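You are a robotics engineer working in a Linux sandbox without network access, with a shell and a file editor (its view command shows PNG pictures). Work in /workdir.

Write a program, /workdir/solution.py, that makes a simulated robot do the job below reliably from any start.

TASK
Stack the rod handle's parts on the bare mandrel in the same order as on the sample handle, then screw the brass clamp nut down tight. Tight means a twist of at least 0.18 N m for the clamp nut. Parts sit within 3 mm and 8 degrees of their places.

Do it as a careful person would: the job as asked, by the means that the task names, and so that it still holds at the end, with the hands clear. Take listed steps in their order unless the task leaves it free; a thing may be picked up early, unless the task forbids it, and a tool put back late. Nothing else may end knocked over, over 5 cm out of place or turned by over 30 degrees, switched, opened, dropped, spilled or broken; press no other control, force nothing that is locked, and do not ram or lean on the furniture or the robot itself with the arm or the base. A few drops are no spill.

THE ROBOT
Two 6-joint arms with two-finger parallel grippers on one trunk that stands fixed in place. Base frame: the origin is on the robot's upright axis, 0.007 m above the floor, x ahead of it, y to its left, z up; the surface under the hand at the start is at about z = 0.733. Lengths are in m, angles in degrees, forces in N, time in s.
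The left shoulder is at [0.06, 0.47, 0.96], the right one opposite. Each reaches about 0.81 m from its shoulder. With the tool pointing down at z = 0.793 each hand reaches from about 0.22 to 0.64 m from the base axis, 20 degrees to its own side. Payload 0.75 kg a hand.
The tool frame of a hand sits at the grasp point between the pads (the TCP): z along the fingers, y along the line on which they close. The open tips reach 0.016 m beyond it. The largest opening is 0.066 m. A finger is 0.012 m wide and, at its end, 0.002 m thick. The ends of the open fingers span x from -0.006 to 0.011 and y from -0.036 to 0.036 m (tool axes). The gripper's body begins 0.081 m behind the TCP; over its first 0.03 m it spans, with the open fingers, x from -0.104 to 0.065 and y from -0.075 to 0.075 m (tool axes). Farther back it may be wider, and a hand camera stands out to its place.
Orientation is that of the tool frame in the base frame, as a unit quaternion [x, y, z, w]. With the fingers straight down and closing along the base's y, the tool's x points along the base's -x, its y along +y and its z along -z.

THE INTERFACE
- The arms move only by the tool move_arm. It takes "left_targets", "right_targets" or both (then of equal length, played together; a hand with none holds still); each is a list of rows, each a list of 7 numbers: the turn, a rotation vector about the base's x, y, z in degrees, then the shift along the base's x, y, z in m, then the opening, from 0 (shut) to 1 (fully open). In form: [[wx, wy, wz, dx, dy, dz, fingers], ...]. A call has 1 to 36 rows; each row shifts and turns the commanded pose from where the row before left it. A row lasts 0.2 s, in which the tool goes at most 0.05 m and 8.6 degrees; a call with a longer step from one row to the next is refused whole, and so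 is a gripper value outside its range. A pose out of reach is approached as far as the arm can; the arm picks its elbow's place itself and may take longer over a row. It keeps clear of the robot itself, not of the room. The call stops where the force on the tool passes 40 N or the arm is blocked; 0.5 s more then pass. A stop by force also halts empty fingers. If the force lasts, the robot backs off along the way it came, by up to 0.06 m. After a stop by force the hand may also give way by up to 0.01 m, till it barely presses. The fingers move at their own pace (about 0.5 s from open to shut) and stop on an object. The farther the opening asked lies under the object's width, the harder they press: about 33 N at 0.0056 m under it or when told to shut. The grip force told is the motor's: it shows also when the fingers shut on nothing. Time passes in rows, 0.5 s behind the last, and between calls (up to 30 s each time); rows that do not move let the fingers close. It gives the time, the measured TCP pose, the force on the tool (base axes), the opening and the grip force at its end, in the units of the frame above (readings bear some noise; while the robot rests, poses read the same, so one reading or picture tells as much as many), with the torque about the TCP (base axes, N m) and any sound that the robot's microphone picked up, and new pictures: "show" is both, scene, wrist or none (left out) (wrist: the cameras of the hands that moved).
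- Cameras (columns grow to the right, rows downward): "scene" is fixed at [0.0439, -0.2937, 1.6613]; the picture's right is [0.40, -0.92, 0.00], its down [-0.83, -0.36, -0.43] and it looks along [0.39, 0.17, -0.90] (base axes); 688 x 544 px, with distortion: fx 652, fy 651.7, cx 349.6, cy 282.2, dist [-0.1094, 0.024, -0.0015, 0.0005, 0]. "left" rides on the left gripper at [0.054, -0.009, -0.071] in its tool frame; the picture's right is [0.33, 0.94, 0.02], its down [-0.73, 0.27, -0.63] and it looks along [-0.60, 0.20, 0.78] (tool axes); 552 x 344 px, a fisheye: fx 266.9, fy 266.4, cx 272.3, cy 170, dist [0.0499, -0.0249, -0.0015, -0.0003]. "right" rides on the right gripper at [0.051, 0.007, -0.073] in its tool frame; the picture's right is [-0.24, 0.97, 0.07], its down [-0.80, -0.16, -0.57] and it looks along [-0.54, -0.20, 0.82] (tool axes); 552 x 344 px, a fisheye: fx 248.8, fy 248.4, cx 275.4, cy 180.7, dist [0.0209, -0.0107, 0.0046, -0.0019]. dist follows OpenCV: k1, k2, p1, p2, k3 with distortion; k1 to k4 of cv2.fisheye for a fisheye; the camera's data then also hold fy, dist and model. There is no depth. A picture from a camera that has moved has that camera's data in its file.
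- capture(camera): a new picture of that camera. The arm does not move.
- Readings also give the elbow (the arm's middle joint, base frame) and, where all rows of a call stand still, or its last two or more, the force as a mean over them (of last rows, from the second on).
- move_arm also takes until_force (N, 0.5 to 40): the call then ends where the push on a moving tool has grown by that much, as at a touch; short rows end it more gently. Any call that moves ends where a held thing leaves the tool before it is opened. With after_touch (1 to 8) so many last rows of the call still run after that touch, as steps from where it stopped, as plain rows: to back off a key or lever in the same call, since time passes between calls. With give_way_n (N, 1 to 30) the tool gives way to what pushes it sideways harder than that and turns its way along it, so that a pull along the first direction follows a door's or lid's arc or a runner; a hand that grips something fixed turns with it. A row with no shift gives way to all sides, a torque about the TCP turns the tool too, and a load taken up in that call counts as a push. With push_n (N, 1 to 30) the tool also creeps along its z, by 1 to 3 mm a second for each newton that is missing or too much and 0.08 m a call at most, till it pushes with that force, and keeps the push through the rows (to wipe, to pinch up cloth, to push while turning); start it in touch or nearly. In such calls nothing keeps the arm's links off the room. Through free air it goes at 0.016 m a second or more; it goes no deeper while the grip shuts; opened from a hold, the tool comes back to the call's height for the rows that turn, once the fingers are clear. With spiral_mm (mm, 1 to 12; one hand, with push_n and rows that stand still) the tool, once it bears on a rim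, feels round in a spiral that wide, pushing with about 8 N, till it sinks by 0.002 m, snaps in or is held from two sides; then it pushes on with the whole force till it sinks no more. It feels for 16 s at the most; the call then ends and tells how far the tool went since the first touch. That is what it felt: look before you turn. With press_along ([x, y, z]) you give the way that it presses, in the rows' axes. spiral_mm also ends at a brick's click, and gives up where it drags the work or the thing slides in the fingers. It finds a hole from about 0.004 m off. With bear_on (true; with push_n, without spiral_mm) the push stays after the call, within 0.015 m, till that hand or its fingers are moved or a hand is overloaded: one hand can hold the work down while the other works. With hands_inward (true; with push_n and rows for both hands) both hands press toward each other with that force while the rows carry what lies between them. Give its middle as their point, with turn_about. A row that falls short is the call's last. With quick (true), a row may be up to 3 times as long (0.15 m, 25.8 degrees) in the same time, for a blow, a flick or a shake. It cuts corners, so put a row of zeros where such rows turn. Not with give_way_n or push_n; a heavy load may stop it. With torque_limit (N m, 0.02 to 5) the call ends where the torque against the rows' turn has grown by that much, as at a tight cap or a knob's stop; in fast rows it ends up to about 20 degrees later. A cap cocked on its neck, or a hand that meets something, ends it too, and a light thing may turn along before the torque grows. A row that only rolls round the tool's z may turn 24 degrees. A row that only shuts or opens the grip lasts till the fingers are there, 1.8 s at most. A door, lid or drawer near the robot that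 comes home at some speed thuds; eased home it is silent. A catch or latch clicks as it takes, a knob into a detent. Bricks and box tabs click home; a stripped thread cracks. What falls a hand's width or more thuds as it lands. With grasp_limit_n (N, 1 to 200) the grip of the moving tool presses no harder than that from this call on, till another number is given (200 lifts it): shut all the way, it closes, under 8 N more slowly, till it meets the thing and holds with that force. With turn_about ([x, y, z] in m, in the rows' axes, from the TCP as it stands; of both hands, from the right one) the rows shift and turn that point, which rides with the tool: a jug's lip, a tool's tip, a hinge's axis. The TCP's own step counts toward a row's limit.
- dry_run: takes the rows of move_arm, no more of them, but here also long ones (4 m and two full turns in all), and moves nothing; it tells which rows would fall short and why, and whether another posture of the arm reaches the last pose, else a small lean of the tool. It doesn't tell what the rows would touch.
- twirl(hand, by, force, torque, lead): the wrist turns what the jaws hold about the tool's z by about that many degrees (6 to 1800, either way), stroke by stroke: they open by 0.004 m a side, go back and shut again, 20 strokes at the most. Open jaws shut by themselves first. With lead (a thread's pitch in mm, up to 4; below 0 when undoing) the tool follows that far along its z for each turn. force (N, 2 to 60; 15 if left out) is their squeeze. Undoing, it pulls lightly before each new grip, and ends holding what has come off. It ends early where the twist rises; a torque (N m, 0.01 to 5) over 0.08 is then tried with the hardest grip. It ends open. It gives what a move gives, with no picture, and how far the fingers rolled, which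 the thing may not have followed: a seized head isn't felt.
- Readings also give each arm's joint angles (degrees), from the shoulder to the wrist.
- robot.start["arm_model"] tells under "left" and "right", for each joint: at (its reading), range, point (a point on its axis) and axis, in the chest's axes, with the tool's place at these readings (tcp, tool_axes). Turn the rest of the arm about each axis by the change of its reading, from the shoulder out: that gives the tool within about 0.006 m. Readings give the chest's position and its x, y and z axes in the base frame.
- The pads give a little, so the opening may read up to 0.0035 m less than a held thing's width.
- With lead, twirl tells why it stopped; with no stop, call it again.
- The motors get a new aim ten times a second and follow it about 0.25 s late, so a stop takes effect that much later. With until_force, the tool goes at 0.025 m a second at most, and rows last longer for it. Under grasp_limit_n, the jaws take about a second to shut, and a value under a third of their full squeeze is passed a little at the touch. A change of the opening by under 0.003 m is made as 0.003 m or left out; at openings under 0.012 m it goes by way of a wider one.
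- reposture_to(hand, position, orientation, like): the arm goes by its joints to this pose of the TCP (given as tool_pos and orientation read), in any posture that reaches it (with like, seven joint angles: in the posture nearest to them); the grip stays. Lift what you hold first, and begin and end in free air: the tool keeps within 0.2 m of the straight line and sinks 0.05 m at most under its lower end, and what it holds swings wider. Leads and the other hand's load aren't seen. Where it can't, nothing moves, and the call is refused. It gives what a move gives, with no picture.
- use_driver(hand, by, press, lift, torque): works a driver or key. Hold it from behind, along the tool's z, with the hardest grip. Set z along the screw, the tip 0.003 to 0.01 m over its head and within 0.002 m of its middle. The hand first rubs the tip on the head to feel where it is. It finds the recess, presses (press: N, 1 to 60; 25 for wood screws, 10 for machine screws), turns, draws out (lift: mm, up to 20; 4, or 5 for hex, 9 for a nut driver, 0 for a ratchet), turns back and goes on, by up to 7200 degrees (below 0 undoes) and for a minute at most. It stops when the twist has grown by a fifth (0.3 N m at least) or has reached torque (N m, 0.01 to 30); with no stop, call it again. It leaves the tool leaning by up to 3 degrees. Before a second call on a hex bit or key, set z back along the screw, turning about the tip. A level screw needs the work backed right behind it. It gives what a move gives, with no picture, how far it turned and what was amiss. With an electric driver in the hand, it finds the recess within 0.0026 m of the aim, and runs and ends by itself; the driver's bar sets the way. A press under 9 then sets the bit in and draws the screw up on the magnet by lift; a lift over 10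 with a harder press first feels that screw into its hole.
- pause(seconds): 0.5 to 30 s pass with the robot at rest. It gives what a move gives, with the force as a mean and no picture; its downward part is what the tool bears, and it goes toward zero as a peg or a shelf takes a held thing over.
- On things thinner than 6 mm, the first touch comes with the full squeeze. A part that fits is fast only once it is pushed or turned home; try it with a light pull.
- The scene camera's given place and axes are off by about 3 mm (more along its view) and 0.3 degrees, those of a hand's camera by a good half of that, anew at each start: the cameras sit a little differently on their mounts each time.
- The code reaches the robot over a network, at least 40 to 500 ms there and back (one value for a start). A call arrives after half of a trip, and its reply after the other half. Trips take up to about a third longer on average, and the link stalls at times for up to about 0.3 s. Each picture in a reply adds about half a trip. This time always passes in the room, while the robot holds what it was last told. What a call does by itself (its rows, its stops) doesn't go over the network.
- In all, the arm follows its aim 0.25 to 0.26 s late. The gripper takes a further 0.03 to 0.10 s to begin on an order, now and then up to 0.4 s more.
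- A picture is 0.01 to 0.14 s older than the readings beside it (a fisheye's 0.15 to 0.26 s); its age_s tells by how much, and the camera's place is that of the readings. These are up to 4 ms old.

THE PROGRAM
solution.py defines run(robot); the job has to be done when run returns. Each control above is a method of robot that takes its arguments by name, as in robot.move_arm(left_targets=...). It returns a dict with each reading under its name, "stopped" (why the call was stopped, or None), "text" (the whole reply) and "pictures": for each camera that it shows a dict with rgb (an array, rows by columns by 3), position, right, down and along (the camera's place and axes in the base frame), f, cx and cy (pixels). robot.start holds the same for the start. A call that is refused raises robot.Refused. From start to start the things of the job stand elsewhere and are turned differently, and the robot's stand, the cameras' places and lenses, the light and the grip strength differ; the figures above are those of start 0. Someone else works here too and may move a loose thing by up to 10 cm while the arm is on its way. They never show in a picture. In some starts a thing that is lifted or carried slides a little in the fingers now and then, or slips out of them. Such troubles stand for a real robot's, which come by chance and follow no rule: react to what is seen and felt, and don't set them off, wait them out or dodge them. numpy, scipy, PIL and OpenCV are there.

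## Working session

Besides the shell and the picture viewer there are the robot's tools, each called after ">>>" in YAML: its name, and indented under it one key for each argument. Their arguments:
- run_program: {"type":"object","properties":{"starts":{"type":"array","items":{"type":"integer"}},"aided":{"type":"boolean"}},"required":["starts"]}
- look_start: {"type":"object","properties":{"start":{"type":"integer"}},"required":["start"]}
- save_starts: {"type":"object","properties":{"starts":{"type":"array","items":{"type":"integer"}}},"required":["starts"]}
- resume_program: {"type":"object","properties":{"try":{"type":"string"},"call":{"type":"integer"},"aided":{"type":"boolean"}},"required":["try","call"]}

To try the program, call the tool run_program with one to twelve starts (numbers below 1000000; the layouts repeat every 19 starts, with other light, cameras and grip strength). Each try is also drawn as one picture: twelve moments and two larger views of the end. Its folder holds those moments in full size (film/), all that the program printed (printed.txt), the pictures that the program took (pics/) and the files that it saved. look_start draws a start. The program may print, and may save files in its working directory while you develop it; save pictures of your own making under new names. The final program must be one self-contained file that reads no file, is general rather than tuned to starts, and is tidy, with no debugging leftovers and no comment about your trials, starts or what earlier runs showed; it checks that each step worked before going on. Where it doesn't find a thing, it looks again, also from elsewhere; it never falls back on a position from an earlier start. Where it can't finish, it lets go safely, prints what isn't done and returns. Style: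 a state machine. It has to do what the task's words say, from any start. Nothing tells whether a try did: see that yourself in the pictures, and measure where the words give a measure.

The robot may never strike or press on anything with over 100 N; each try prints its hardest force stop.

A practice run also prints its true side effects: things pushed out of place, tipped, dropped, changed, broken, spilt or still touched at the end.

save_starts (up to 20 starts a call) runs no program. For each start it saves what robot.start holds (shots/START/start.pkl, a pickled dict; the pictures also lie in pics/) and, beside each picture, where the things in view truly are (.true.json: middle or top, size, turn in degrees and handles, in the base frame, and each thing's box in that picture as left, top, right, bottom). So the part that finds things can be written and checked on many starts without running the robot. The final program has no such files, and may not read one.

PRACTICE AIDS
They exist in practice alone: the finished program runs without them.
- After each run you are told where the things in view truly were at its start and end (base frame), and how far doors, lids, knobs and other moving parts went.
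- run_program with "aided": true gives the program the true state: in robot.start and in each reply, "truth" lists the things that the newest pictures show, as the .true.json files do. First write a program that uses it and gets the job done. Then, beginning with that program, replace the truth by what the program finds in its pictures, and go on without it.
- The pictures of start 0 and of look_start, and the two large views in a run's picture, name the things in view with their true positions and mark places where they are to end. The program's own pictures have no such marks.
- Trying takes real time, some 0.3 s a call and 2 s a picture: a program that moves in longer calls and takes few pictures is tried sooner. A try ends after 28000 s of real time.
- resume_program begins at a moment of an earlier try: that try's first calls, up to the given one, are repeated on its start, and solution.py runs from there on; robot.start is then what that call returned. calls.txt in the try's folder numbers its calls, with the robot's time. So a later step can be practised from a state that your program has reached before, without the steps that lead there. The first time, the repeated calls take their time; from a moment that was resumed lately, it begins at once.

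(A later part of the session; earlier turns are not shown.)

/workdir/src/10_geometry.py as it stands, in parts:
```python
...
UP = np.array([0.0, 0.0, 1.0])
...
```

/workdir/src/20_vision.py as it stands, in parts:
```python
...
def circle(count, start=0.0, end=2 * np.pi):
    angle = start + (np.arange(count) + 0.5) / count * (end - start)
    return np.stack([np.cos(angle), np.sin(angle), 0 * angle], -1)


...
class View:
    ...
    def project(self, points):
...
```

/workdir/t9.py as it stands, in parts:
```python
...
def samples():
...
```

```bash
cd /workdir && cat src/40_job.py
```

```text
# ---------------------------------------------------------------- the job

PARK = {"left": np.array([0.24, 0.54, 1.06]), "right": np.array([0.24, -0.54, 1.06])}
READY, HOVER = 0.012, 0.05  # heights over the mandrel's tip: to feel down from, and to look from
NUDGES = np.array([(0, 0, 0), (0, 0, 0), (1, 0, 0), (-1, 0, 0), (0, 1, 0), (0, -1, 0), (2, 0, 0), (-2, 0, 0)]) * 0.0012
ROOM_TO_GRIP = 0.016


def crossing(origins, points):
    """The point nearest to the lines from `origins` through `points`."""
    across = np.array([np.eye(3) - np.outer(d, d) for d in unit(np.array(points) - origins)])
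    return np.linalg.solve(across.sum(0), np.einsum("nij,nj->i", across, origins))


class Job:
    """A state machine: each state is a method that returns the next state."""

    def __init__(self, robot):
        self.robot = robot
        self.arms = {side: Arm(robot, side) for side in SHOULDER}
        self.table, self.scale = 0.738, 0.955
        self.order, self.stacked = [], []
        self.sightings, self.misses = [], []  # (score, kind, foot) of parts seen; places where the wanted one was not
        self.setbacks = 0
        self.sample = self.stand = self.tip = None
        self.sole = None  # how far below the fingertips a held part's underside seems to be

    @property
    def ceiling(self):
        return self.table + 0.33

    def size(self, kind):
        z, r = outline(kind, self.scale)
        return z[-1], r.max()

    def park(self, arm):
        if np.linalg.norm(arm.aim - PARK[arm.side]) > 0.03:
            arm.travel(PARK[arm.side], (0, 0), self.ceiling, rest=0)

    def look(self, arm, around):
        """The hand camera's newest picture, its colours balanced on the table near `around`."""
        view = arm.view()
        view.balance(grid(at_height(around, self.table), 0.08, 0.004))
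        return view, Edges(view, self.scale)

    def setback(self, reason):
        """Begin again from a fresh look at the table, unless too much has gone wrong."""
        self.setbacks += 1
        print("Setback:", reason)
        return self.survey if self.setbacks < 12 else self.finish

    # ------------------------------------------------------------ looking over the table

    def fixtures(self):
        """The stand and the sample as upright cylinders: (foot, radius, height)."""
        stack = STACK_BASE * self.scale + sum(self.size(kind)[0] for kind in self.stacked)
        return [(self.stand, 0.05, 0.021), (self.stand, 0.016, stack), (self.stand, 0.007, 0.245),
                (self.sample, 0.046, 0.021), (self.sample, 0.02, 0.245)]

    def take_stock(self, view, feet):
        """Note the parts that a view shows among `feet`, and forget those whose place it shows empty."""
        taken = np.zeros_like(view.bare)
        for cylinder in self.fixtures():
            view.cover(taken, *cylinder)

        def within(mask, kind, foot):
            return view.pick(mask, view.project(foot + outline(kind, self.scale)[0][[0, -1]].mean() * UP)) > 0

        left = Counter(STOCK + ["clamp nut", "bottle"]) - Counter(self.stacked)
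        found = [(score, kind, foot) for kind in left for score, foot in view.search(kind, feet, self.scale, 0.15)
                 if not within(taken, kind, foot)]
        found += [(0.97 * score, kind, foot) for score, kind, foot in self.sightings
                  if left[kind] and not within(view.bare, kind, foot) and all(k != kind or apart(f, foot) > 0.02 for _, k, f in found)]
        self.sightings, self.things = sorted(found, key=lambda sighting: -sighting[0]), []
        for score, kind, foot in self.sightings:
            barred = [f for _, f in self.things] + [f for k, f in self.misses if k == kind]
            if left[kind] and score > 0.25 and all(apart(foot, f) > 0.02 for f in barred):
                left[kind] -= 1
                self.things.append((kind, foot))
        cylinders = self.fixtures() + [(foot, *((0.036, 0.215) if kind == "bottle" else self.size(kind)[::-1])) for kind, foot in self.things]
        self.room = Room(self.scene, self.table, [(*foot[:2], radius, self.table + height) for foot, radius, height in cylinders])

    def survey(self):
        """Move both arms aside and look the table over."""
        for arm in self.arms.values():
            self.park(arm)
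        view = self.scene = View(self.robot.capture(camera="scene")["pictures"]["scene"])
        view.balance(grid(BENCH + self.table * UP, (0.15, 0.25), 0.01))
        feet = grid(BENCH + self.table * UP, BENCH_REACH, 0.002)
        stands = view.search("stand", feet[::2, ::2], self.scale, 0.2)
        self.sample = find_sample(view, feet, self.scale)
        if not stands or self.sample is None:
            return self.setback("the stand or the sample is not in sight")
        foot, _, agree = Edges(view, self.scale).fit("stand", stands[0][1], UP, lean=1e-3, spreads=(4, 3, 2, 2, 1, 1))
        self.stand = view.sighted(foot, self.table)
        if not self.order and agree > 0.6:
            self.scale *= (view.pos[2] - self.table) / (view.pos[2] - foot[2])
        self.take_stock(view, feet)
        if self.tip is None or apart(self.tip, self.stand) > 0.04:
            return self.inspect_mandrel
        return self.choose if self.order else self.read_sample

    def places(self, kind):
        return [foot for seen, foot in self.things if seen == kind]

    def search(self):
        """Look for the wanted part with the hand cameras."""
        for x, y in ((0.3, 0.0), (0.3, 0.2), (0.3, -0.2), (0.48, 0.15), (0.48, -0.15), (0.4, -0.38), (0.4, 0.38)):
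            arm, spot = self.arms["left" if y > 0 else "right"], np.array([x, y, self.table])
            for other in self.arms.values():
                self.park(other)
            arm.travel(at_height(spot, self.ceiling), (bearing(arm.side, spot), 0), self.ceiling, look=True)
            self.take_stock(self.look(arm, spot)[0], grid(spot, 0.2, 0.002))
            if self.places(self.kind):
                self.park(arm)
                return self.choose
        self.misses = []
        return self.setback(f"the {self.kind} is not in sight")

    def read_sample(self):
        """Look at the sample handle from the side, to learn the order of its parts."""
        level, short = self.sample + 0.17 * UP, 0.085 + 0.01 * (self.setbacks % 3)
        merit, _, *way, arm = max(((*self.room.grasp(arm.side, level, WIDEST, [38], short), arm) for arm in self.arms.values()),
                                  key=lambda option: option[0])
        arm.opening = WIDEST
        arm.travel(level - rot(2, np.radians(way[0])) @ [short, 0, 0], way, self.ceiling, look=True)
        misfit, order = read_handle(self.look(arm, self.sample)[0], self.sample, self.scale)
        note("sample", self.sample * 1000, round(merit, 3), round(misfit, 2), order)
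        if misfit > 0.9:
            return self.setback("the sample is hard to read")
        self.order = order + ["clamp nut"]
        return self.survey

    def part_missing(self):
        self.misses.append((self.kind, self.chosen))
        self.hand.lift(0.07, rest=0)
        return self.setback(f"the {self.kind} is not where it was")

    def part_lost(self):
        return self.setback(f"the {self.kind} has slipped")

    def finish(self):
        for arm in self.arms.values():
            self.park(arm)

    # ------------------------------------------------------------ the mandrel

    def posture(self, arm, tip):
        """The most upright way in which this hand can work on the tip with its elbow well bent."""
        ways = [(bearing(arm.side, tip), tilt) for tilt in range(45)]
        return next((way for way in ways if stretch(arm.side, tip + READY * UP, arm.level.T @ attitude(*way)) < 0.585), ways[-1])

    def hover(self, contact, axes, height=HOVER):
        """Swing the working hand down to `height` over the pose of contact, and take a picture."""
        arm = self.worker
        low = contact + 0.02 * UP
        high, there = (swung(arm.side, p, within_reach(arm.side, p, axes), rise)
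                       for p, rise in ((low + 0.008 * UP, height + 0.02), (low, height - 0.02)))
        poses = [(*high, 0.03), (*there, 0.025)]
        if apart(arm.pos, contact) < 0.03:
            arm.play(arm.trace([(*swung(arm.side, arm.aim, arm.aim_axes, 0.06), 0.015), *poses]), look=True)
        else:
            arm.travel(high[0], self.way, self.ceiling, poses, look=True)

    def find_foot(self, view, edges, near, reach=0.05):
        """Where the stand's foot is in a hand camera's view, or None."""
        for _, foot in view.search("stand", grid(at_height(near, self.table), reach, 0.003), self.scale, 0.15)[:1]:
            foot, _, agree = edges.fit("stand", foot, UP, lean=0.01)
            if agree > 0.35:
                return foot
        return None

    @staticmethod
    def fit_tip(edges, near, reach, kind="tip"):
        """The tip's place, within `reach` of `near` and at its height."""
        _, tip = edges.slide(kind, near, UP, grid(np.zeros(3), reach, 0.0003))
        return edges.fit(kind, tip, UP, lean=1e-4, rise=1e-5, spreads=(1, 1, 0.8))[0]

    def inspect_mandrel(self):
        """Find the tip and the true vertical by looking at the mandrel from three places."""
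        tip = self.stand + MANDREL * self.scale * UP
        arm = self.worker = min(self.arms.values(), key=lambda a: apart(SHOULDER[a.side], tip))
        arm.opening, self.way = WIDEST, self.posture(arm, tip)
        self.hover(tip, arm.level.T @ attitude(*self.way))
        leans, votes, looks = grid(np.zeros(3), 0.028, 0.0005), 0, []
        for swing in (0, -3, 6):
            if swing:
                spin = rot(2, np.radians(swing))
                arm.play(arm.trace([(SHOULDER[arm.side] + spin @ (arm.aim - SHOULDER[arm.side]), spin @ arm.aim_axes, 0.025)]), look=True)
            view, edges = self.look(arm, tip)
            foot = self.find_foot(view, edges, tip)
            if foot is None:
                return self.setback("the stand is not where it was")
            score = edges.score("rod", foot + MANDREL * self.scale * UP, UP, leans.reshape(-1, 3))
            votes = votes + cv2.dilate(score.reshape(leans.shape[:2]), np.ones((7, 7)))
            looks.append((arm.pos, edges, foot))
        hands, eyes, feet = np.array([(hand, edges.view.pos, foot) for hand, edges, foot in looks]).swapaxes(0, 1)
        rod = MANDREL * self.scale * UP + leans.reshape(-1, 3)[cv2.blur(votes, (3, 3)).argmax()]
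        tips = np.array([self.fit_tip(edges, foot + rod, 0.003, "rod") for _, edges, foot in looks])
        seen, level = np.array([eyes, tips, feet]) - hands, np.eye(3)
        for _ in range(3):
            eyes, tips, feet = hands + seen @ level.T
            self.tip = crossing(eyes, tips)
            self.table = self.tip[2] - MANDREL * self.scale
            feet = eyes + (feet - eyes) * (self.table - eyes[:, 2:]) / (feet - eyes)[:, 2:]
            level = swing_onto(unit(self.tip - feet.mean(0)), UP) @ level
        self.plumb = arm.level = level @ arm.level
        self.way = self.posture(arm, self.tip)
        note("tip", self.tip * 1000, "scale", round(self.scale, 3), "table", round(self.table, 4), np.degrees(rotvec(arm.level)), np.round(self.way), (tips - self.tip).ravel() * 1000)
        return self.rehearse

    def rehearse(self):
        """Go down to the tip with empty fingers, to learn how far the hand strays from its readings on that way."""
        arm, axes = self.worker, self.plumb.T @ attitude(*self.way)
        self.hover(self.tip, axes)
        view, edges = self.look(arm, self.tip)
        foot = self.find_foot(view, edges, self.tip)
        if foot is None:
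            self.tip = None
            return self.setback("the stand is not where it was")
        self.tip = self.fit_tip(edges, self.tip, 0.005, "rod")
        self.rod = self.fit_tip(edges, self.tip, 0.0006) - view.sighted(foot, self.table)
        arm.go(self.tip + READY * UP, axes)
        arm.go(self.tip + 0.002 * UP, look=True)
        self.stray = self.fit_tip(Edges(arm.view(), self.scale), self.tip, 0.005, "rod") - self.tip
        self.sole = None
        note("rehearse", self.tip * 1000, "rod", self.rod * 1000, "stray", self.stray * 1000)
        return self.survey

    # ------------------------------------------------------------ picking a part

    def choose(self):
        """Decide which part comes next, which hand takes it and how."""
        self.kind = self.order[len(self.stacked)]
        opening, options = 2 * self.size(self.kind)[1] + ROOM_TO_GRIP, []
        for foot in self.places(self.kind):
            merit, *rest = self.room.grasp(self.worker.side, foot, opening, [self.way[1]])
            options.append((merit + (1 if merit > 0.008 else 0.003), *rest, self.worker, foot))
            options += [(*self.room.grasp(arm.side, foot, opening, [0, 10, 20, 30]), arm, foot) for arm in self.arms.values()]
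        if not options:
            return self.search
        merit, gap, *self.grasp_way, self.hand, self.target = max(options, key=lambda option: option[0])
        self.chosen = self.target
        note(self.kind, self.hand.side, self.target[:2] * 1000, np.round(self.grasp_way), round(merit % 1, 3), round(gap, 3))
        if merit < -0.5:
            return self.setback(f"the {self.kind} is out of reach")
        return self.approach

    def grasp_point(self, arm, foot):
        """Where the fingertips go so that the fingers lie across the part's middle."""
        across = min(self.size(self.kind)[0] / 2, 0.02) * np.tan(np.radians(arm.way[1]))
        return foot + rot(2, np.radians(arm.way[0])) @ [across, -arm.middle, 0]

    def identify(self, arm, near, reach):
        """Look for the wanted part on the table near `near`. Returns the view, the part's foot and its axis, or None."""
        view, edges = self.look(arm, near)
        found = view.search(self.kind, grid(near, reach, 0.002), self.scale, 0.1)
        for _, foot in sorted(found, key=lambda f: apart(f[1], near) - 0.05 * f[0]) + [(0, near)]:
            foot, axis, agree = edges.follow(self.kind, foot, UP, 0.008)
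            like = view.likeness(self.kind, foot[None], self.scale)[0]
            note("   part", (foot - arm.pos) * 1000, "dz", round((foot[2] - self.table) * 1000), np.degrees(axis[:2]), round(agree, 2), round(like, 2),
                 {k[:4]: round(float(view.likeness(k, foot[None] + (self.size(self.kind)[0] - self.size(k)[0]) * UP, self.scale)[0]), 2) for k in LOOSE if k != self.kind and view.likeness(k, foot[None] + (self.size(self.kind)[0] - self.size(k)[0]) * UP, self.scale)[0] > 0.15})
            if agree > 0.4 and agree + like > 0.75 and abs(foot[2] - self.table) < 0.025:
                return view, foot, axis
        return None

    def approach(self):
        """Come down over the part in steps, looking at it from each."""
        arm, (height, radius) = self.hand, self.size(self.kind)
        arm.opening = 2 * radius + ROOM_TO_GRIP
        arm.travel(self.target + 0.12 * np.cos(np.radians(self.grasp_way[1])) ** 2 * UP, self.grasp_way, self.ceiling, look=True)
        far = self.identify(arm, self.target, 0.03)
        if not far:
            return self.part_missing
        before = arm.pos
        arm.go(self.grasp_point(arm, far[1]) + (height + 0.025) * UP, look=True)
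        near = self.identify(arm, far[1], 0.012)
        if not near:
            return self.part_missing
        view, foot, axis = near
        moved = before - arm.pos
        upright = swing_onto(unit(moved), unit(moved + foot - far[0].sighted(far[1], foot[2]))) @ UP
        self.target, = arm.relevel(view, unit(upright * moved[2] + 4 * axis * height), foot)
        goal = self.grasp_point(arm, self.target) + 0.012 * UP
        arm.go(goal, arm.posed(goal, arm.way), via=[at_height(goal, arm.pos[2] - 0.008)])
        return self.grasp

    def grasp(self):
        """Set the open fingertips on the table on both sides of the part, and close them."""
        arm, radius = self.hand, self.size(self.kind)[1]
        for attempt in range(3):
            if attempt:
                arm.lift(0.015, rest=0)
                arm.go(self.grasp_point(arm, self.target) + 0.006 * UP)
            touched = arm.sink(self.target[2] - 0.015)
            view, table = arm.view(), arm.pos[2] - 0.006 * np.sin(np.radians(arm.way[1]))
            foot, _, agree = Edges(view, self.scale).follow(self.kind, at_height(self.target, table), UP, 0.008)
            note("   touch", touched, round((table - self.target[2]) * 1000, 1), (foot - self.target) * 1000, round(agree, 2))
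            if not touched or agree < 0.3 or abs(foot[2] - table) > 0.012:
                return self.part_missing
            self.target = view.sighted(foot, table)
            note("      off", (self.grasp_point(arm, self.target) - arm.pos) @ rot(2, np.radians(arm.way[0])) * 1000, round(arm.push, 1))
            if apart(self.grasp_point(arm, self.target), arm.pos) < 0.004:
                break
        arm.grip(0.0, look=True, grasp_limit_n=15 if self.kind == "butt ring" else 60)
        axes = arm.level @ arm.axes
        self.held = (foot - arm.pos) @ axes * [1, 0, 1] + [0, arm.middle, 0], UP @ axes
        if not self.find_held(arm):
            arm.grip(2 * radius + ROOM_TO_GRIP)
            return self.setback(f"the {self.kind} was not caught")
        view, foot = arm.view(), arm.pos + axes @ self.held[0]
        self.seat = (view.sighted(foot, arm.pos[2]) - arm.pos) @ axes  # its foot, taken as level with the fingertips
        arm.middle = self.seat[1]
        self.sightings, self.misses = [s for s in self.sightings if apart(s[2], self.chosen) > 0.02], []
        arm.lift(0.075, rest=0)
        return self.thread if arm is self.worker and arm.way[1] == self.way[1] else self.put_down

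    def find_held(self, arm):
        """Measure anew how the part sits between the fingers. Returns whether it is there."""
        if abs(arm.width + 0.002 - 2 * self.size(self.kind)[1]) > 0.005:
            note("   width", arm.width)
            return False
        axes, edges = arm.level @ arm.axes, Edges(arm.view(), self.scale)
        foot, axis, agree = edges.follow(self.kind, arm.pos + axes @ self.held[0], axes @ self.held[1], 0.004)
        self.held = (foot - arm.pos) @ axes, axis @ axes
        note("   held", self.held[0] * 1000, np.degrees(axis[:2]), round(agree, 2), arm.width)
        return agree > 0.3

    def put_down(self):
        """Stand the held part on a free spot where the working hand can take it the way it needs to."""
        arm, (height, radius) = self.hand, self.size(self.kind)
        spot, way = self.room.free_spot(arm.side, self.worker.side, 2 * radius + ROOM_TO_GRIP, arm.way[1], self.way[1])
        note("   put down", spot[:2] * 1000, np.round(way))
        arm.travel(spot + 0.05 * UP, way, self.ceiling)
        arm.go(spot + 0.02 * UP)
        arm.sink(spot[2] - 0.02)
        arm.grip(2 * radius + ROOM_TO_GRIP)
        arm.lift(height + 0.02, rest=0)
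        return self.survey

    # ------------------------------------------------------------ threading a part on

    def carrying_pose(self):
        """The reading at which the held part stands plumb on the tip."""
        arm, axes = self.worker, attitude(*self.way)
        axes = swing_onto(axes @ self.held[1], UP) @ axes
        sight = axes @ (self.seat - arm.eye)
        return self.tip + self.stray - axes @ self.seat + sight * self.drop / sight[2], self.plumb.T @ axes

    def thread(self):
        """Hold the part over the tip, and lower it until the rod is in its bore."""
        arm, (height, radius) = self.worker, self.size(self.kind)
        arm.level, self.drop = self.plumb, self.sole or 0.0
        ahead = rot(2, np.radians(self.way[0]))
        depth = 0.004 if self.kind == "clamp nut" else min(0.006 + height / 4, 0.014)
        nudges = ([[0, 0.005, 0]] if self.sole is None else []) + list(NUDGES)
        for nudge in nudges:
            self.hover(*self.carrying_pose())
            before = self.held[0]
            if not self.find_held(arm):
                return self.part_lost
            slid = self.held[0] - before
            if np.linalg.norm(np.cross(slid, unit(before - arm.eye))) > 0.0007:
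                self.seat = self.seat + slid
                note("   SLID", slid * 1000)
            if (attitude(*self.way) @ self.held[1])[2] < np.cos(np.radians(9)):
                break
            view, edges = self.look(arm, self.tip)
            foot = self.find_foot(view, edges, self.tip)
            expected = self.tip if foot is None else view.sighted(foot, self.table) + self.rod
            tip = self.fit_tip(edges, expected, 0.0015)
            note("   tip", (tip - self.tip) @ ahead * 1000, (tip - expected) @ ahead * 1000, foot is None, "hover", round((arm.pos[2] - tip[2]) * 1000))
            self.tip = tip
            contact, axes = self.carrying_pose()
            contact = contact + ahead @ nudge
            arm.go(contact + READY * UP, within_reach(arm.side, contact + READY * UP, axes))
            trail = [(arm.pos - contact) @ ahead * 1000]
            while self.sole is not None and arm.pos[2] > contact[2] + 0.004 and len(trail) < 7:
                arm.go(at_height(contact + 0.2 * (arm.pos - contact), arm.pos[2] - 0.003), rest=1)
                trail.append((arm.pos - contact) @ ahead * 1000)
            stopped = arm.sink(contact[2] - (0.014 if self.sole is None else depth), 0.009)
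            sunk = contact[2] - arm.pos[2]
            note("   trail", *np.round(trail, 1))
            note("  ", "STOPPED" if stopped else "IN", (arm.pos - contact) @ ahead * 1000, "drop", round(self.drop * 1000, 1))
            if self.sole is None:
                self.sole = self.drop = -sunk
            elif not stopped:
                return self.release
            else:
                self.drop -= sunk - np.clip(sunk, 0, 0.0005)
        return self.put_down

    def release(self):
        """Let go of the part, so that it slides down the rod."""
        arm, radius = self.worker, self.size(self.kind)[1]
        before = self.held
        self.find_held(arm)
        if self.kind == "clamp nut":
            return self.screw
        arm.grip(2 * radius + 0.012)
        self.hover(*self.carrying_pose())
        self.stacked.append(self.kind)
        return self.survey
```

```bash
cd /workdir && for f in dev.py exp.py exp2.py build.sh lib.py ed.py t9.py t.py t4.py state.py brief.py; do echo "=== $f"; cat $f; done; ls runs
```

```text
=== dev.py
import pickle, time
np.set_printoptions(precision=1,suppress=True,linewidth=200)
class Rec:
    def __init__(s,robot):
        s.r=robot; s.start=robot.start; s.Refused=robot.Refused; s.log=[('start',{},robot.start)]; s.last=robot.start
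    def __getattr__(s,name):
        def f(**k):
            o=getattr(s.r,name)(**k); s.log.append((name,k,o)); s.last=o; return o
        return f
    def save(s):
        out=[]
        for n,k,o in s.log:
            o=dict(o); o['pictures']={c:{**p,'rgb':cv2.imencode('.jpg',np.asarray(p['rgb']),[cv2.IMWRITE_JPEG_QUALITY,97,cv2.IMWRITE_JPEG_SAMPLING_FACTOR,cv2.IMWRITE_JPEG_SAMPLING_FACTOR_444])[1]} for c,p in o.get('pictures',{}).items()}; out.append((n,k,o))
        pickle.dump(out,open('log.pkl','wb'))
def thing(o,name,k=0):
    t=o['truth']; t=t['things'] if isinstance(t,dict) else t
    return [x for x in t if x['name']==name][k]
def st(o,n='butt ring'):
    t=thing(o,n); m=thing(o,'mandrel stand')
    return f"   part {t['centre']} yaw {t['yaw']} tilt {t['tilt']} {t['foot_top_z']} stand {m['centre']} {m['yaw']} {m['tilt']}"
def extra(o): return [l for l in o['text'].split('\n') if not l.startswith(('left','right_','right joints','chest','time_s'))]
def note(*a,loud=False):
    s=f"{len(R.log)-1} "+' '.join(map(str,a))
    with open('notes.txt','a') as f: f.write(s+'\n')
    if loud: print(s)
=== exp.py
ORDER=['butt ring','blue ring','long cork','burl ring','red ring','reel seat','blue ring','short cork','burl ring','winding check','clamp nut']
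class Aided(Job):
    def read_sample(j):
        Job.read_sample(j); note('order',j.order==ORDER,loud=True); j.order=ORDER; return j.survey
    def screw(j):
        note('nut at',len(j.robot.log)-1,loud=True)
def run(robot):
    global R
    R=Rec(robot); j=Aided(R); state=j.survey; j.setbacks=7
    try:
        while state: state=state()
    except Halted as e: note('HALTED',state.__name__,e,loud=True)
    finally: R.save(); pickle.dump({k:v for k,v in vars(j).items() if k not in('robot','arms','room','worker','hand','scene')}|{'arm':{k:v for k,v in vars(j.worker).items() if k not in('robot','reply')}},open('job.pkl','wb'))
=== exp2.py
def run(robot):
    global R
    patch(robot); R=Rec(robot); j=Job(R); arm=restore(j); j.scale=0.925
    def tell(tag,quiet=False):
        o=arm.reply; s=''
        if o.get('pictures'):
            n=thing(o,'clamp nut'); m=thing(o,'mandrel stand'); axes=arm.level@arm.axes
            f,ax,ag=Edges(arm.view(),j.scale).follow('clamp nut',j.nut,UP,0.006); j.nut=f
            s=f"nut {n['centre'][2]} y{n['yaw']:.0f} stand {m['centre'][:2]} y{m['yaw']:.0f} seen {(f-j.tip)[2]*1000:.1f}"
        if not quiet: print(tag,(arm.pos-j.tip)*1000,f"q6 {np.degrees(arm.q[5]):.0f} Fz {arm.push:.0f} T {arm.twist:.2f}",s,*[l for l in extra(o) if 'heard' in l])
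        return j.nut
    j.nut=arm.pos+arm.level@arm.axes@j.held[0]
    try:
        arm.sink(arm.pos[2]-0.008,0.009)
        arm.grip(0.036); arm.roll(90,look=True); a=tell('',1)-arm.pos
        for i in range(16):
            arm.roll(-90,look=True); b=tell('back',1)-arm.pos
            e=at_height((a+b)/2,0.0); arm.play([(arm.aim+0.7*e,arm.aim_axes)],rest=0)
            arm.grip(0,grasp_limit_n=7,rest=0)
            try: arm.roll(90,9,torque_limit=0.07)
            except Halted as h: print(h,extra(arm.reply)); break
            T=arm.twist
            arm.grip(0.036,look=True); a=tell(f'e{e[:2]*1000} T {T:.2f}',i%3)-arm.pos
        tell('stop'); arm.stay(look=True); tell('stay'); arm.grip(0.036,look=True); tell('open')
        arm.rolled=np.degrees(arm.q[5]); arm.roll(-20,look=True); tell('back')
        arm.grip(0,grasp_limit_n=60,look=True); tell('grip'); arm.press(arm.pos[2]-0.005); arm.stay(look=True); tell('press')
        for i in range(12):
            arm.roll(arm.rolled+3,look=True); tell('')
        arm.shrug(0.007); arm.grip(0.036,look=True); tell('open')
    finally: R.save()
=== build.sh
cat head.py src/*.py "$@" > solution.py && python -m py_compile solution.py && wc -l solution.py
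=== lib.py
import glob
exec(open('head.py').read()+''.join(open(f).read() for f in sorted(glob.glob('src/*.py'))))
np.set_printoptions(precision=3,suppress=True,linewidth=200)
=== ed.py
def sub(f,a,b):
    import glob; f,=glob.glob(f'src/*{f}*')
    s=open(f).read(); assert s.count(a)==1,(f,a,s.count(a)); open(f,'w').write(s.replace(a,b))
def put(f,name,text):
    """replace a whole def by name"""
    import glob,re; f,=glob.glob(f'src/*{f}*'); L=open(f).read().split('\n')
    i,=[k for k,l in enumerate(L) if re.match(rf' *def {name}\(',l)]; ind=len(L[i])-len(L[i].lstrip()); j=i+1
    while j<len(L) and (not L[j].strip() or len(L[j])-len(L[j].lstrip())>ind): j+=1
    while not L[j-1].strip(): j-=1
    L[i:j]=text.strip('\n').split('\n') if text.strip() else []
    open(f,'w').write('\n'.join(L))
=== t9.py
from data import *; from lib import *; from logs import *; import sys,time
ORDER=['butt ring','blue ring','long cork','burl ring','red ring','reel seat','blue ring','short cork','burl ring','winding check']
def samples():
    import re
    for d in sorted(glob.glob('runs/0[2-9]*_start*/notes.txt')):
        for l in open(d):
            m=re.match(r'(\d+) sample \[(.*?)\]',l)
            if m:
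                f=f'v/sample_{d.split("/")[1]}_{m[1]}.pkl'
                if not glob.glob(f):
                    L=pickle.load(open(d.replace('notes.txt','log.pkl'),'rb')); p=list(L[int(m[1])][2]['pictures'].values())[0]; p['rgb']=cv2.imdecode(p['rgb'],1); pickle.dump(p,open(f,'wb'))
                n=int(d.split('start')[1].split('/')[0]); foot=np.array(m[2].split(),float)/1000
                v=View(pickle.load(open(f,'rb'))); v.balance(grid(foot,0.08,0.004))
                yield d.split('/')[1],v,foot,[t for t in layout(n) if t['name']=='mandrel stand'][0]['size'][2]/0.242
if __name__=='__main__':
    print([(t['size'],round(t['foot_top_z'][1]-b['foot_top_z'][0],3)) for n in (0,15,16,3,9) for t in layout(n) for b in layout(n) if t['name']=='lid' and b['name']=='water bottle'])
    for n in (15,38,7):
        s,p,T=load(n); v=View(p); v.balance(grid(BENCH+0.738*UP,(0.15,0.25),0.01)); b=[t for t in T if t['name']=='water bottle'][0]
        print(n,[(round(s,2),round(apart(f,b['centre'])*1000)) for s,f in v.search('bottle',grid(BENCH+b['foot_top_z'][0]*UP,BENCH_REACH,0.002),0.95,0.1)])
    for name,v,foot,s in samples():
        t=time.time(); m,o=read_handle(v,foot,s); print(name,round(m,2),o==ORDER or [k[:4] for k in o],round(time.time()-t,1),v.grey)
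=== t.py
from data import *; from lib import *; from logs import *; import sys
from multiprocessing import Pool
KIND={'butt ring':'butt ring','long cork grip':'long cork','short cork grip':'short cork','burl ring':'burl ring','rod reel seat':'reel seat','winding check':'winding check','clamp nut':'clamp nut','water bottle':'bottle','trim ring':'trim','mandrel stand':'stand','sample rod handle':'sample'}
class Fake:
    def __init__(s,start,p): s.start=start; s.p=p
    def capture(s,camera): return {'pictures':{'scene':s.p}}
def one(n):
    s,p,T=load(n); j=Job(Fake(s,p)); j.park=lambda a:0; j.setback=lambda r:None
    j.table=[t for t in T if t['name'] in NAMES][0]['foot_top_z'][0]; j.scale=[t for t in layout(n) if t['name']=='mandrel stand'][0]['size'][2]/0.242; j.order=[1]
    if j.survey() is None: return n,['nostand'],[]
    got=j.things+[('stand',j.stand),('sample',j.sample)]; o=[]; sc=[]
    for t in T:
        k=KIND.get(t['name'])
        if not k: continue
        m=[(kk,f) for kk,f in got if apart(f,t['centre'])<(0.03 if k in('bottle','sample') else 0.018)]
        if not any(kk==k or k=='trim' and kk in('blue ring','red ring') for kk,f in m): o.append(k[:5]+(':'+m[0][0][:5] if m else ''))
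        else: sc+=[(kk,s_) for s_,kk,f in j.sightings if f is m[0][1]]
    return n,o,sc
if __name__=='__main__':
    import os; S={}
    for n,o,sc in Pool(2).map(one,sorted(map(int,os.listdir('shots')))):
        if o: print(n,*o,end=' | ')
        for k,v in sc: S.setdefault(k,[]).append(v)
    print(); print({k:np.percentile(v,[0,10,50]).round(2).tolist() for k,v in S.items()})
=== t4.py
from lib import *; from data import *; from logs import *
def scenes():
    for d in sorted(glob.glob('runs/02*_start*')):
        L=pickle.load(open(d+'/log.pkl','rb')); P=pics(L,('scene',))
        if P: p=P[0][2]; p['rgb']=cv2.imdecode(p['rgb'],1); yield d[5:],int(d.split('start')[1]),p
if __name__=='__main__':
  for name,n,p in list(scenes())+[(n,n,load(n)[1]) for n in range(39)]:
    m=[t for t in layout(n) if t['name']=='mandrel stand'][0]
    v=View(p); v.balance(grid(BENCH+0.738*UP,(0.15,0.25),0.01)); e=Edges(v,0.955); o=[]
    for sc,f in v.search('stand',grid(BENCH+0.738*UP,BENCH_REACH,0.004),0.955,0.15):
        foot,ax,ag=e.fit('stand',f,UP,lean=1e-3,spreads=(4,3,2,2,1,1))
        o.append(f"{'*' if apart(f,m['centre'])<0.03 else ''}{sc:.2f}/{ag:.2f}/{(foot[2]-0.738)*1000:.0f}")
    print(name,*o[:3],end=' | ')
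=== state.py
import sys,base64
print("import base64\nSTATE=pickle.loads(base64.b64decode(%r))"%base64.b64encode(open(f'runs/{sys.argv[1]}/job.pkl','rb').read()))
print('''def restore(j):
    a=STATE.pop('arm'); vars(j).update(STATE); arm=j.worker=j.hand=j.arms[a['side']]; vars(arm).update(a)
    for o in j.arms.values():
        if o is not arm: o.aim=PARK[o.side]
    return arm
def patch(robot):
    for s in ('left','right'): robot.start['pictures'].setdefault(s,{'position':np.zeros(3),'rgb':np.zeros((8,8,3),np.uint8)})
''')
=== brief.py
import sys,re
for n in sys.argv[1:]:
    print('==',n); line=''
    for l in open(f'runs/{n}/notes.txt'):
        i,t=l.rstrip().split(' ',1); t2=re.sub(r'\s+',' ',t).replace('[ ','[').strip()
        if not t.startswith(' '):
            if line: print(line)
            line=f'{i} {t2[:70]}'
        elif t2.startswith('off'): line+=' o'+t2[3:t2.index(']')+1].strip()
        elif t2.startswith(('STOPPED','IN')): line+=' '+t2[:2]+t2[t2.index('['):t2.index(']')+1]
        elif t2.startswith('put'): line+=' PUT'
        elif not t2.startswith(('part','touch','held','tip','trail')): line+=' '+t2[:50]
    print(line)
002_start11
004_start0
005_start15
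006_start15
007_start8
008_start8
009_start8
010_start8
011_start8
012_start8
013_start8
014_start10
014_start2
014_start8
015_start1
015_start2
016_start0
017_start0
017_start1
018_start0
019_start0
019_start1
019_start8
020_start0
020_start1
020_start8
021_start1
021_start10
021_start2
021_start4
022_start4
023_start4
024_start4
025_start4
026_start4
```

```bash
cd /workdir && export OMP_NUM_THREADS=1 && cat data.py logs.py mont.py && cat > t10.py <<'E'
from t9 import *
ims=[]
for name,v,foot,s in samples():
    im=v.rgb.astype(np.uint8).copy(); 
    for z in (0,0.242): cv2.circle(im,tuple(v.project(foot+z*UP).astype(int)),2,(255,0,255),-1)
    cv2.putText(im,name,(5,15),0,0.5,(255,0,0),1); ims.append(im)
ims+= [ims[0]*0]*(-len(ims)%3)
cv2.imwrite('v/s.png',np.vstack([np.hstack(ims[i:i+3]) for i in range(0,len(ims),3)])[...,::-1])
E
python t10.py
```

```text
import pickle,json,numpy as np
from cam import *
NAMES=['butt ring','trim ring','long cork grip','burl ring','rod reel seat','short cork grip','winding check','clamp nut']
def load(n,camera='scene'):
    s=pickle.load(open(f'shots/{n}/start.pkl','rb')); t=json.load(open(f'shots/{n}/pics/000_{camera}.true.json'))['things']
    return s,s['pictures'][camera],t
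def layout(n):
    out={}
    for m in (n%19,n%19+19):
        for c in ('scene','left','right'):
            for t in json.load(open(f'shots/{m}/pics/000_{c}.true.json'))['things']:
                if 'size' in t: out.setdefault((t['name'],round(t['centre'][0],2),round(t['centre'][1],2)),t)
    res=[]
    for t in out.values():
        if not any(r['name']==t['name'] and np.hypot(*np.subtract(r['centre'],t['centre'])[:2])<0.012 for r in res): res.append(t)
    return res
def shift(p,T):
    d=[]
    for t in T:
        if t['name'] in NAMES and 'box' in t:
            b=t['box']; d.append(np.array([(b[0]+b[2])/2,(b[1]+b[3])/2])-proj(p,t['centre']))
    return np.median(d,0) if d else np.zeros(2)
import pickle,glob
import cv2
def log(name):
    L=pickle.load(open(glob.glob(f'runs/{name}/log.pkl')[0],'rb'))
    for n,k,o in L:
        for p in o.get('pictures',{}).values():
            if p['rgb'].ndim<3: p['rgb']=cv2.imdecode(p['rgb'],1)
    return L
def pics(L,cams=('left','right')):
    return [(i,c,p,o) for i,(n,k,o) in enumerate(L) if i for c,p in o.get('pictures',{}).items() if c in cams]
def truth(o):
    t=o['truth']; return t['things'] if isinstance(t,dict) else t
import numpy as np
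from scipy.spatial.transform import Rotation as _R
def tipof(o,c): return np.array(o[c+'_tool_pos'])+0.016*_R.from_quat(o[c+'_orientation']).as_matrix()[:,2]
def nearest(o,c): return min((t for t in truth(o) if 'size' in t),key=lambda t:np.linalg.norm((t['centre']-tipof(o,c))[:2]))
import cv2, numpy as np, sys
def mont(files,cols,out,scale=1.0,labels=None):
    ims=[cv2.imread(f) if isinstance(f,str) else f for f in files]
    ims=[cv2.resize(i,None,fx=scale,fy=scale,interpolation=cv2.INTER_CUBIC if scale>1 else cv2.INTER_AREA) for i in ims]
    h=max(i.shape[0] for i in ims); w=max(i.shape[1] for i in ims)
    rows=(len(ims)+cols-1)//cols
    M=np.zeros((rows*h,cols*w,3),np.uint8)
    for k,i in enumerate(ims):
        i=i.copy()
        if labels: cv2.putText(i,str(labels[k]),(3,14),0,0.5,(0,255,0),1)
        M[k//cols*h:k//cols*h+i.shape[0],k%cols*w:k%cols*w+i.shape[1]]=i
    cv2.imwrite(out,M)
```

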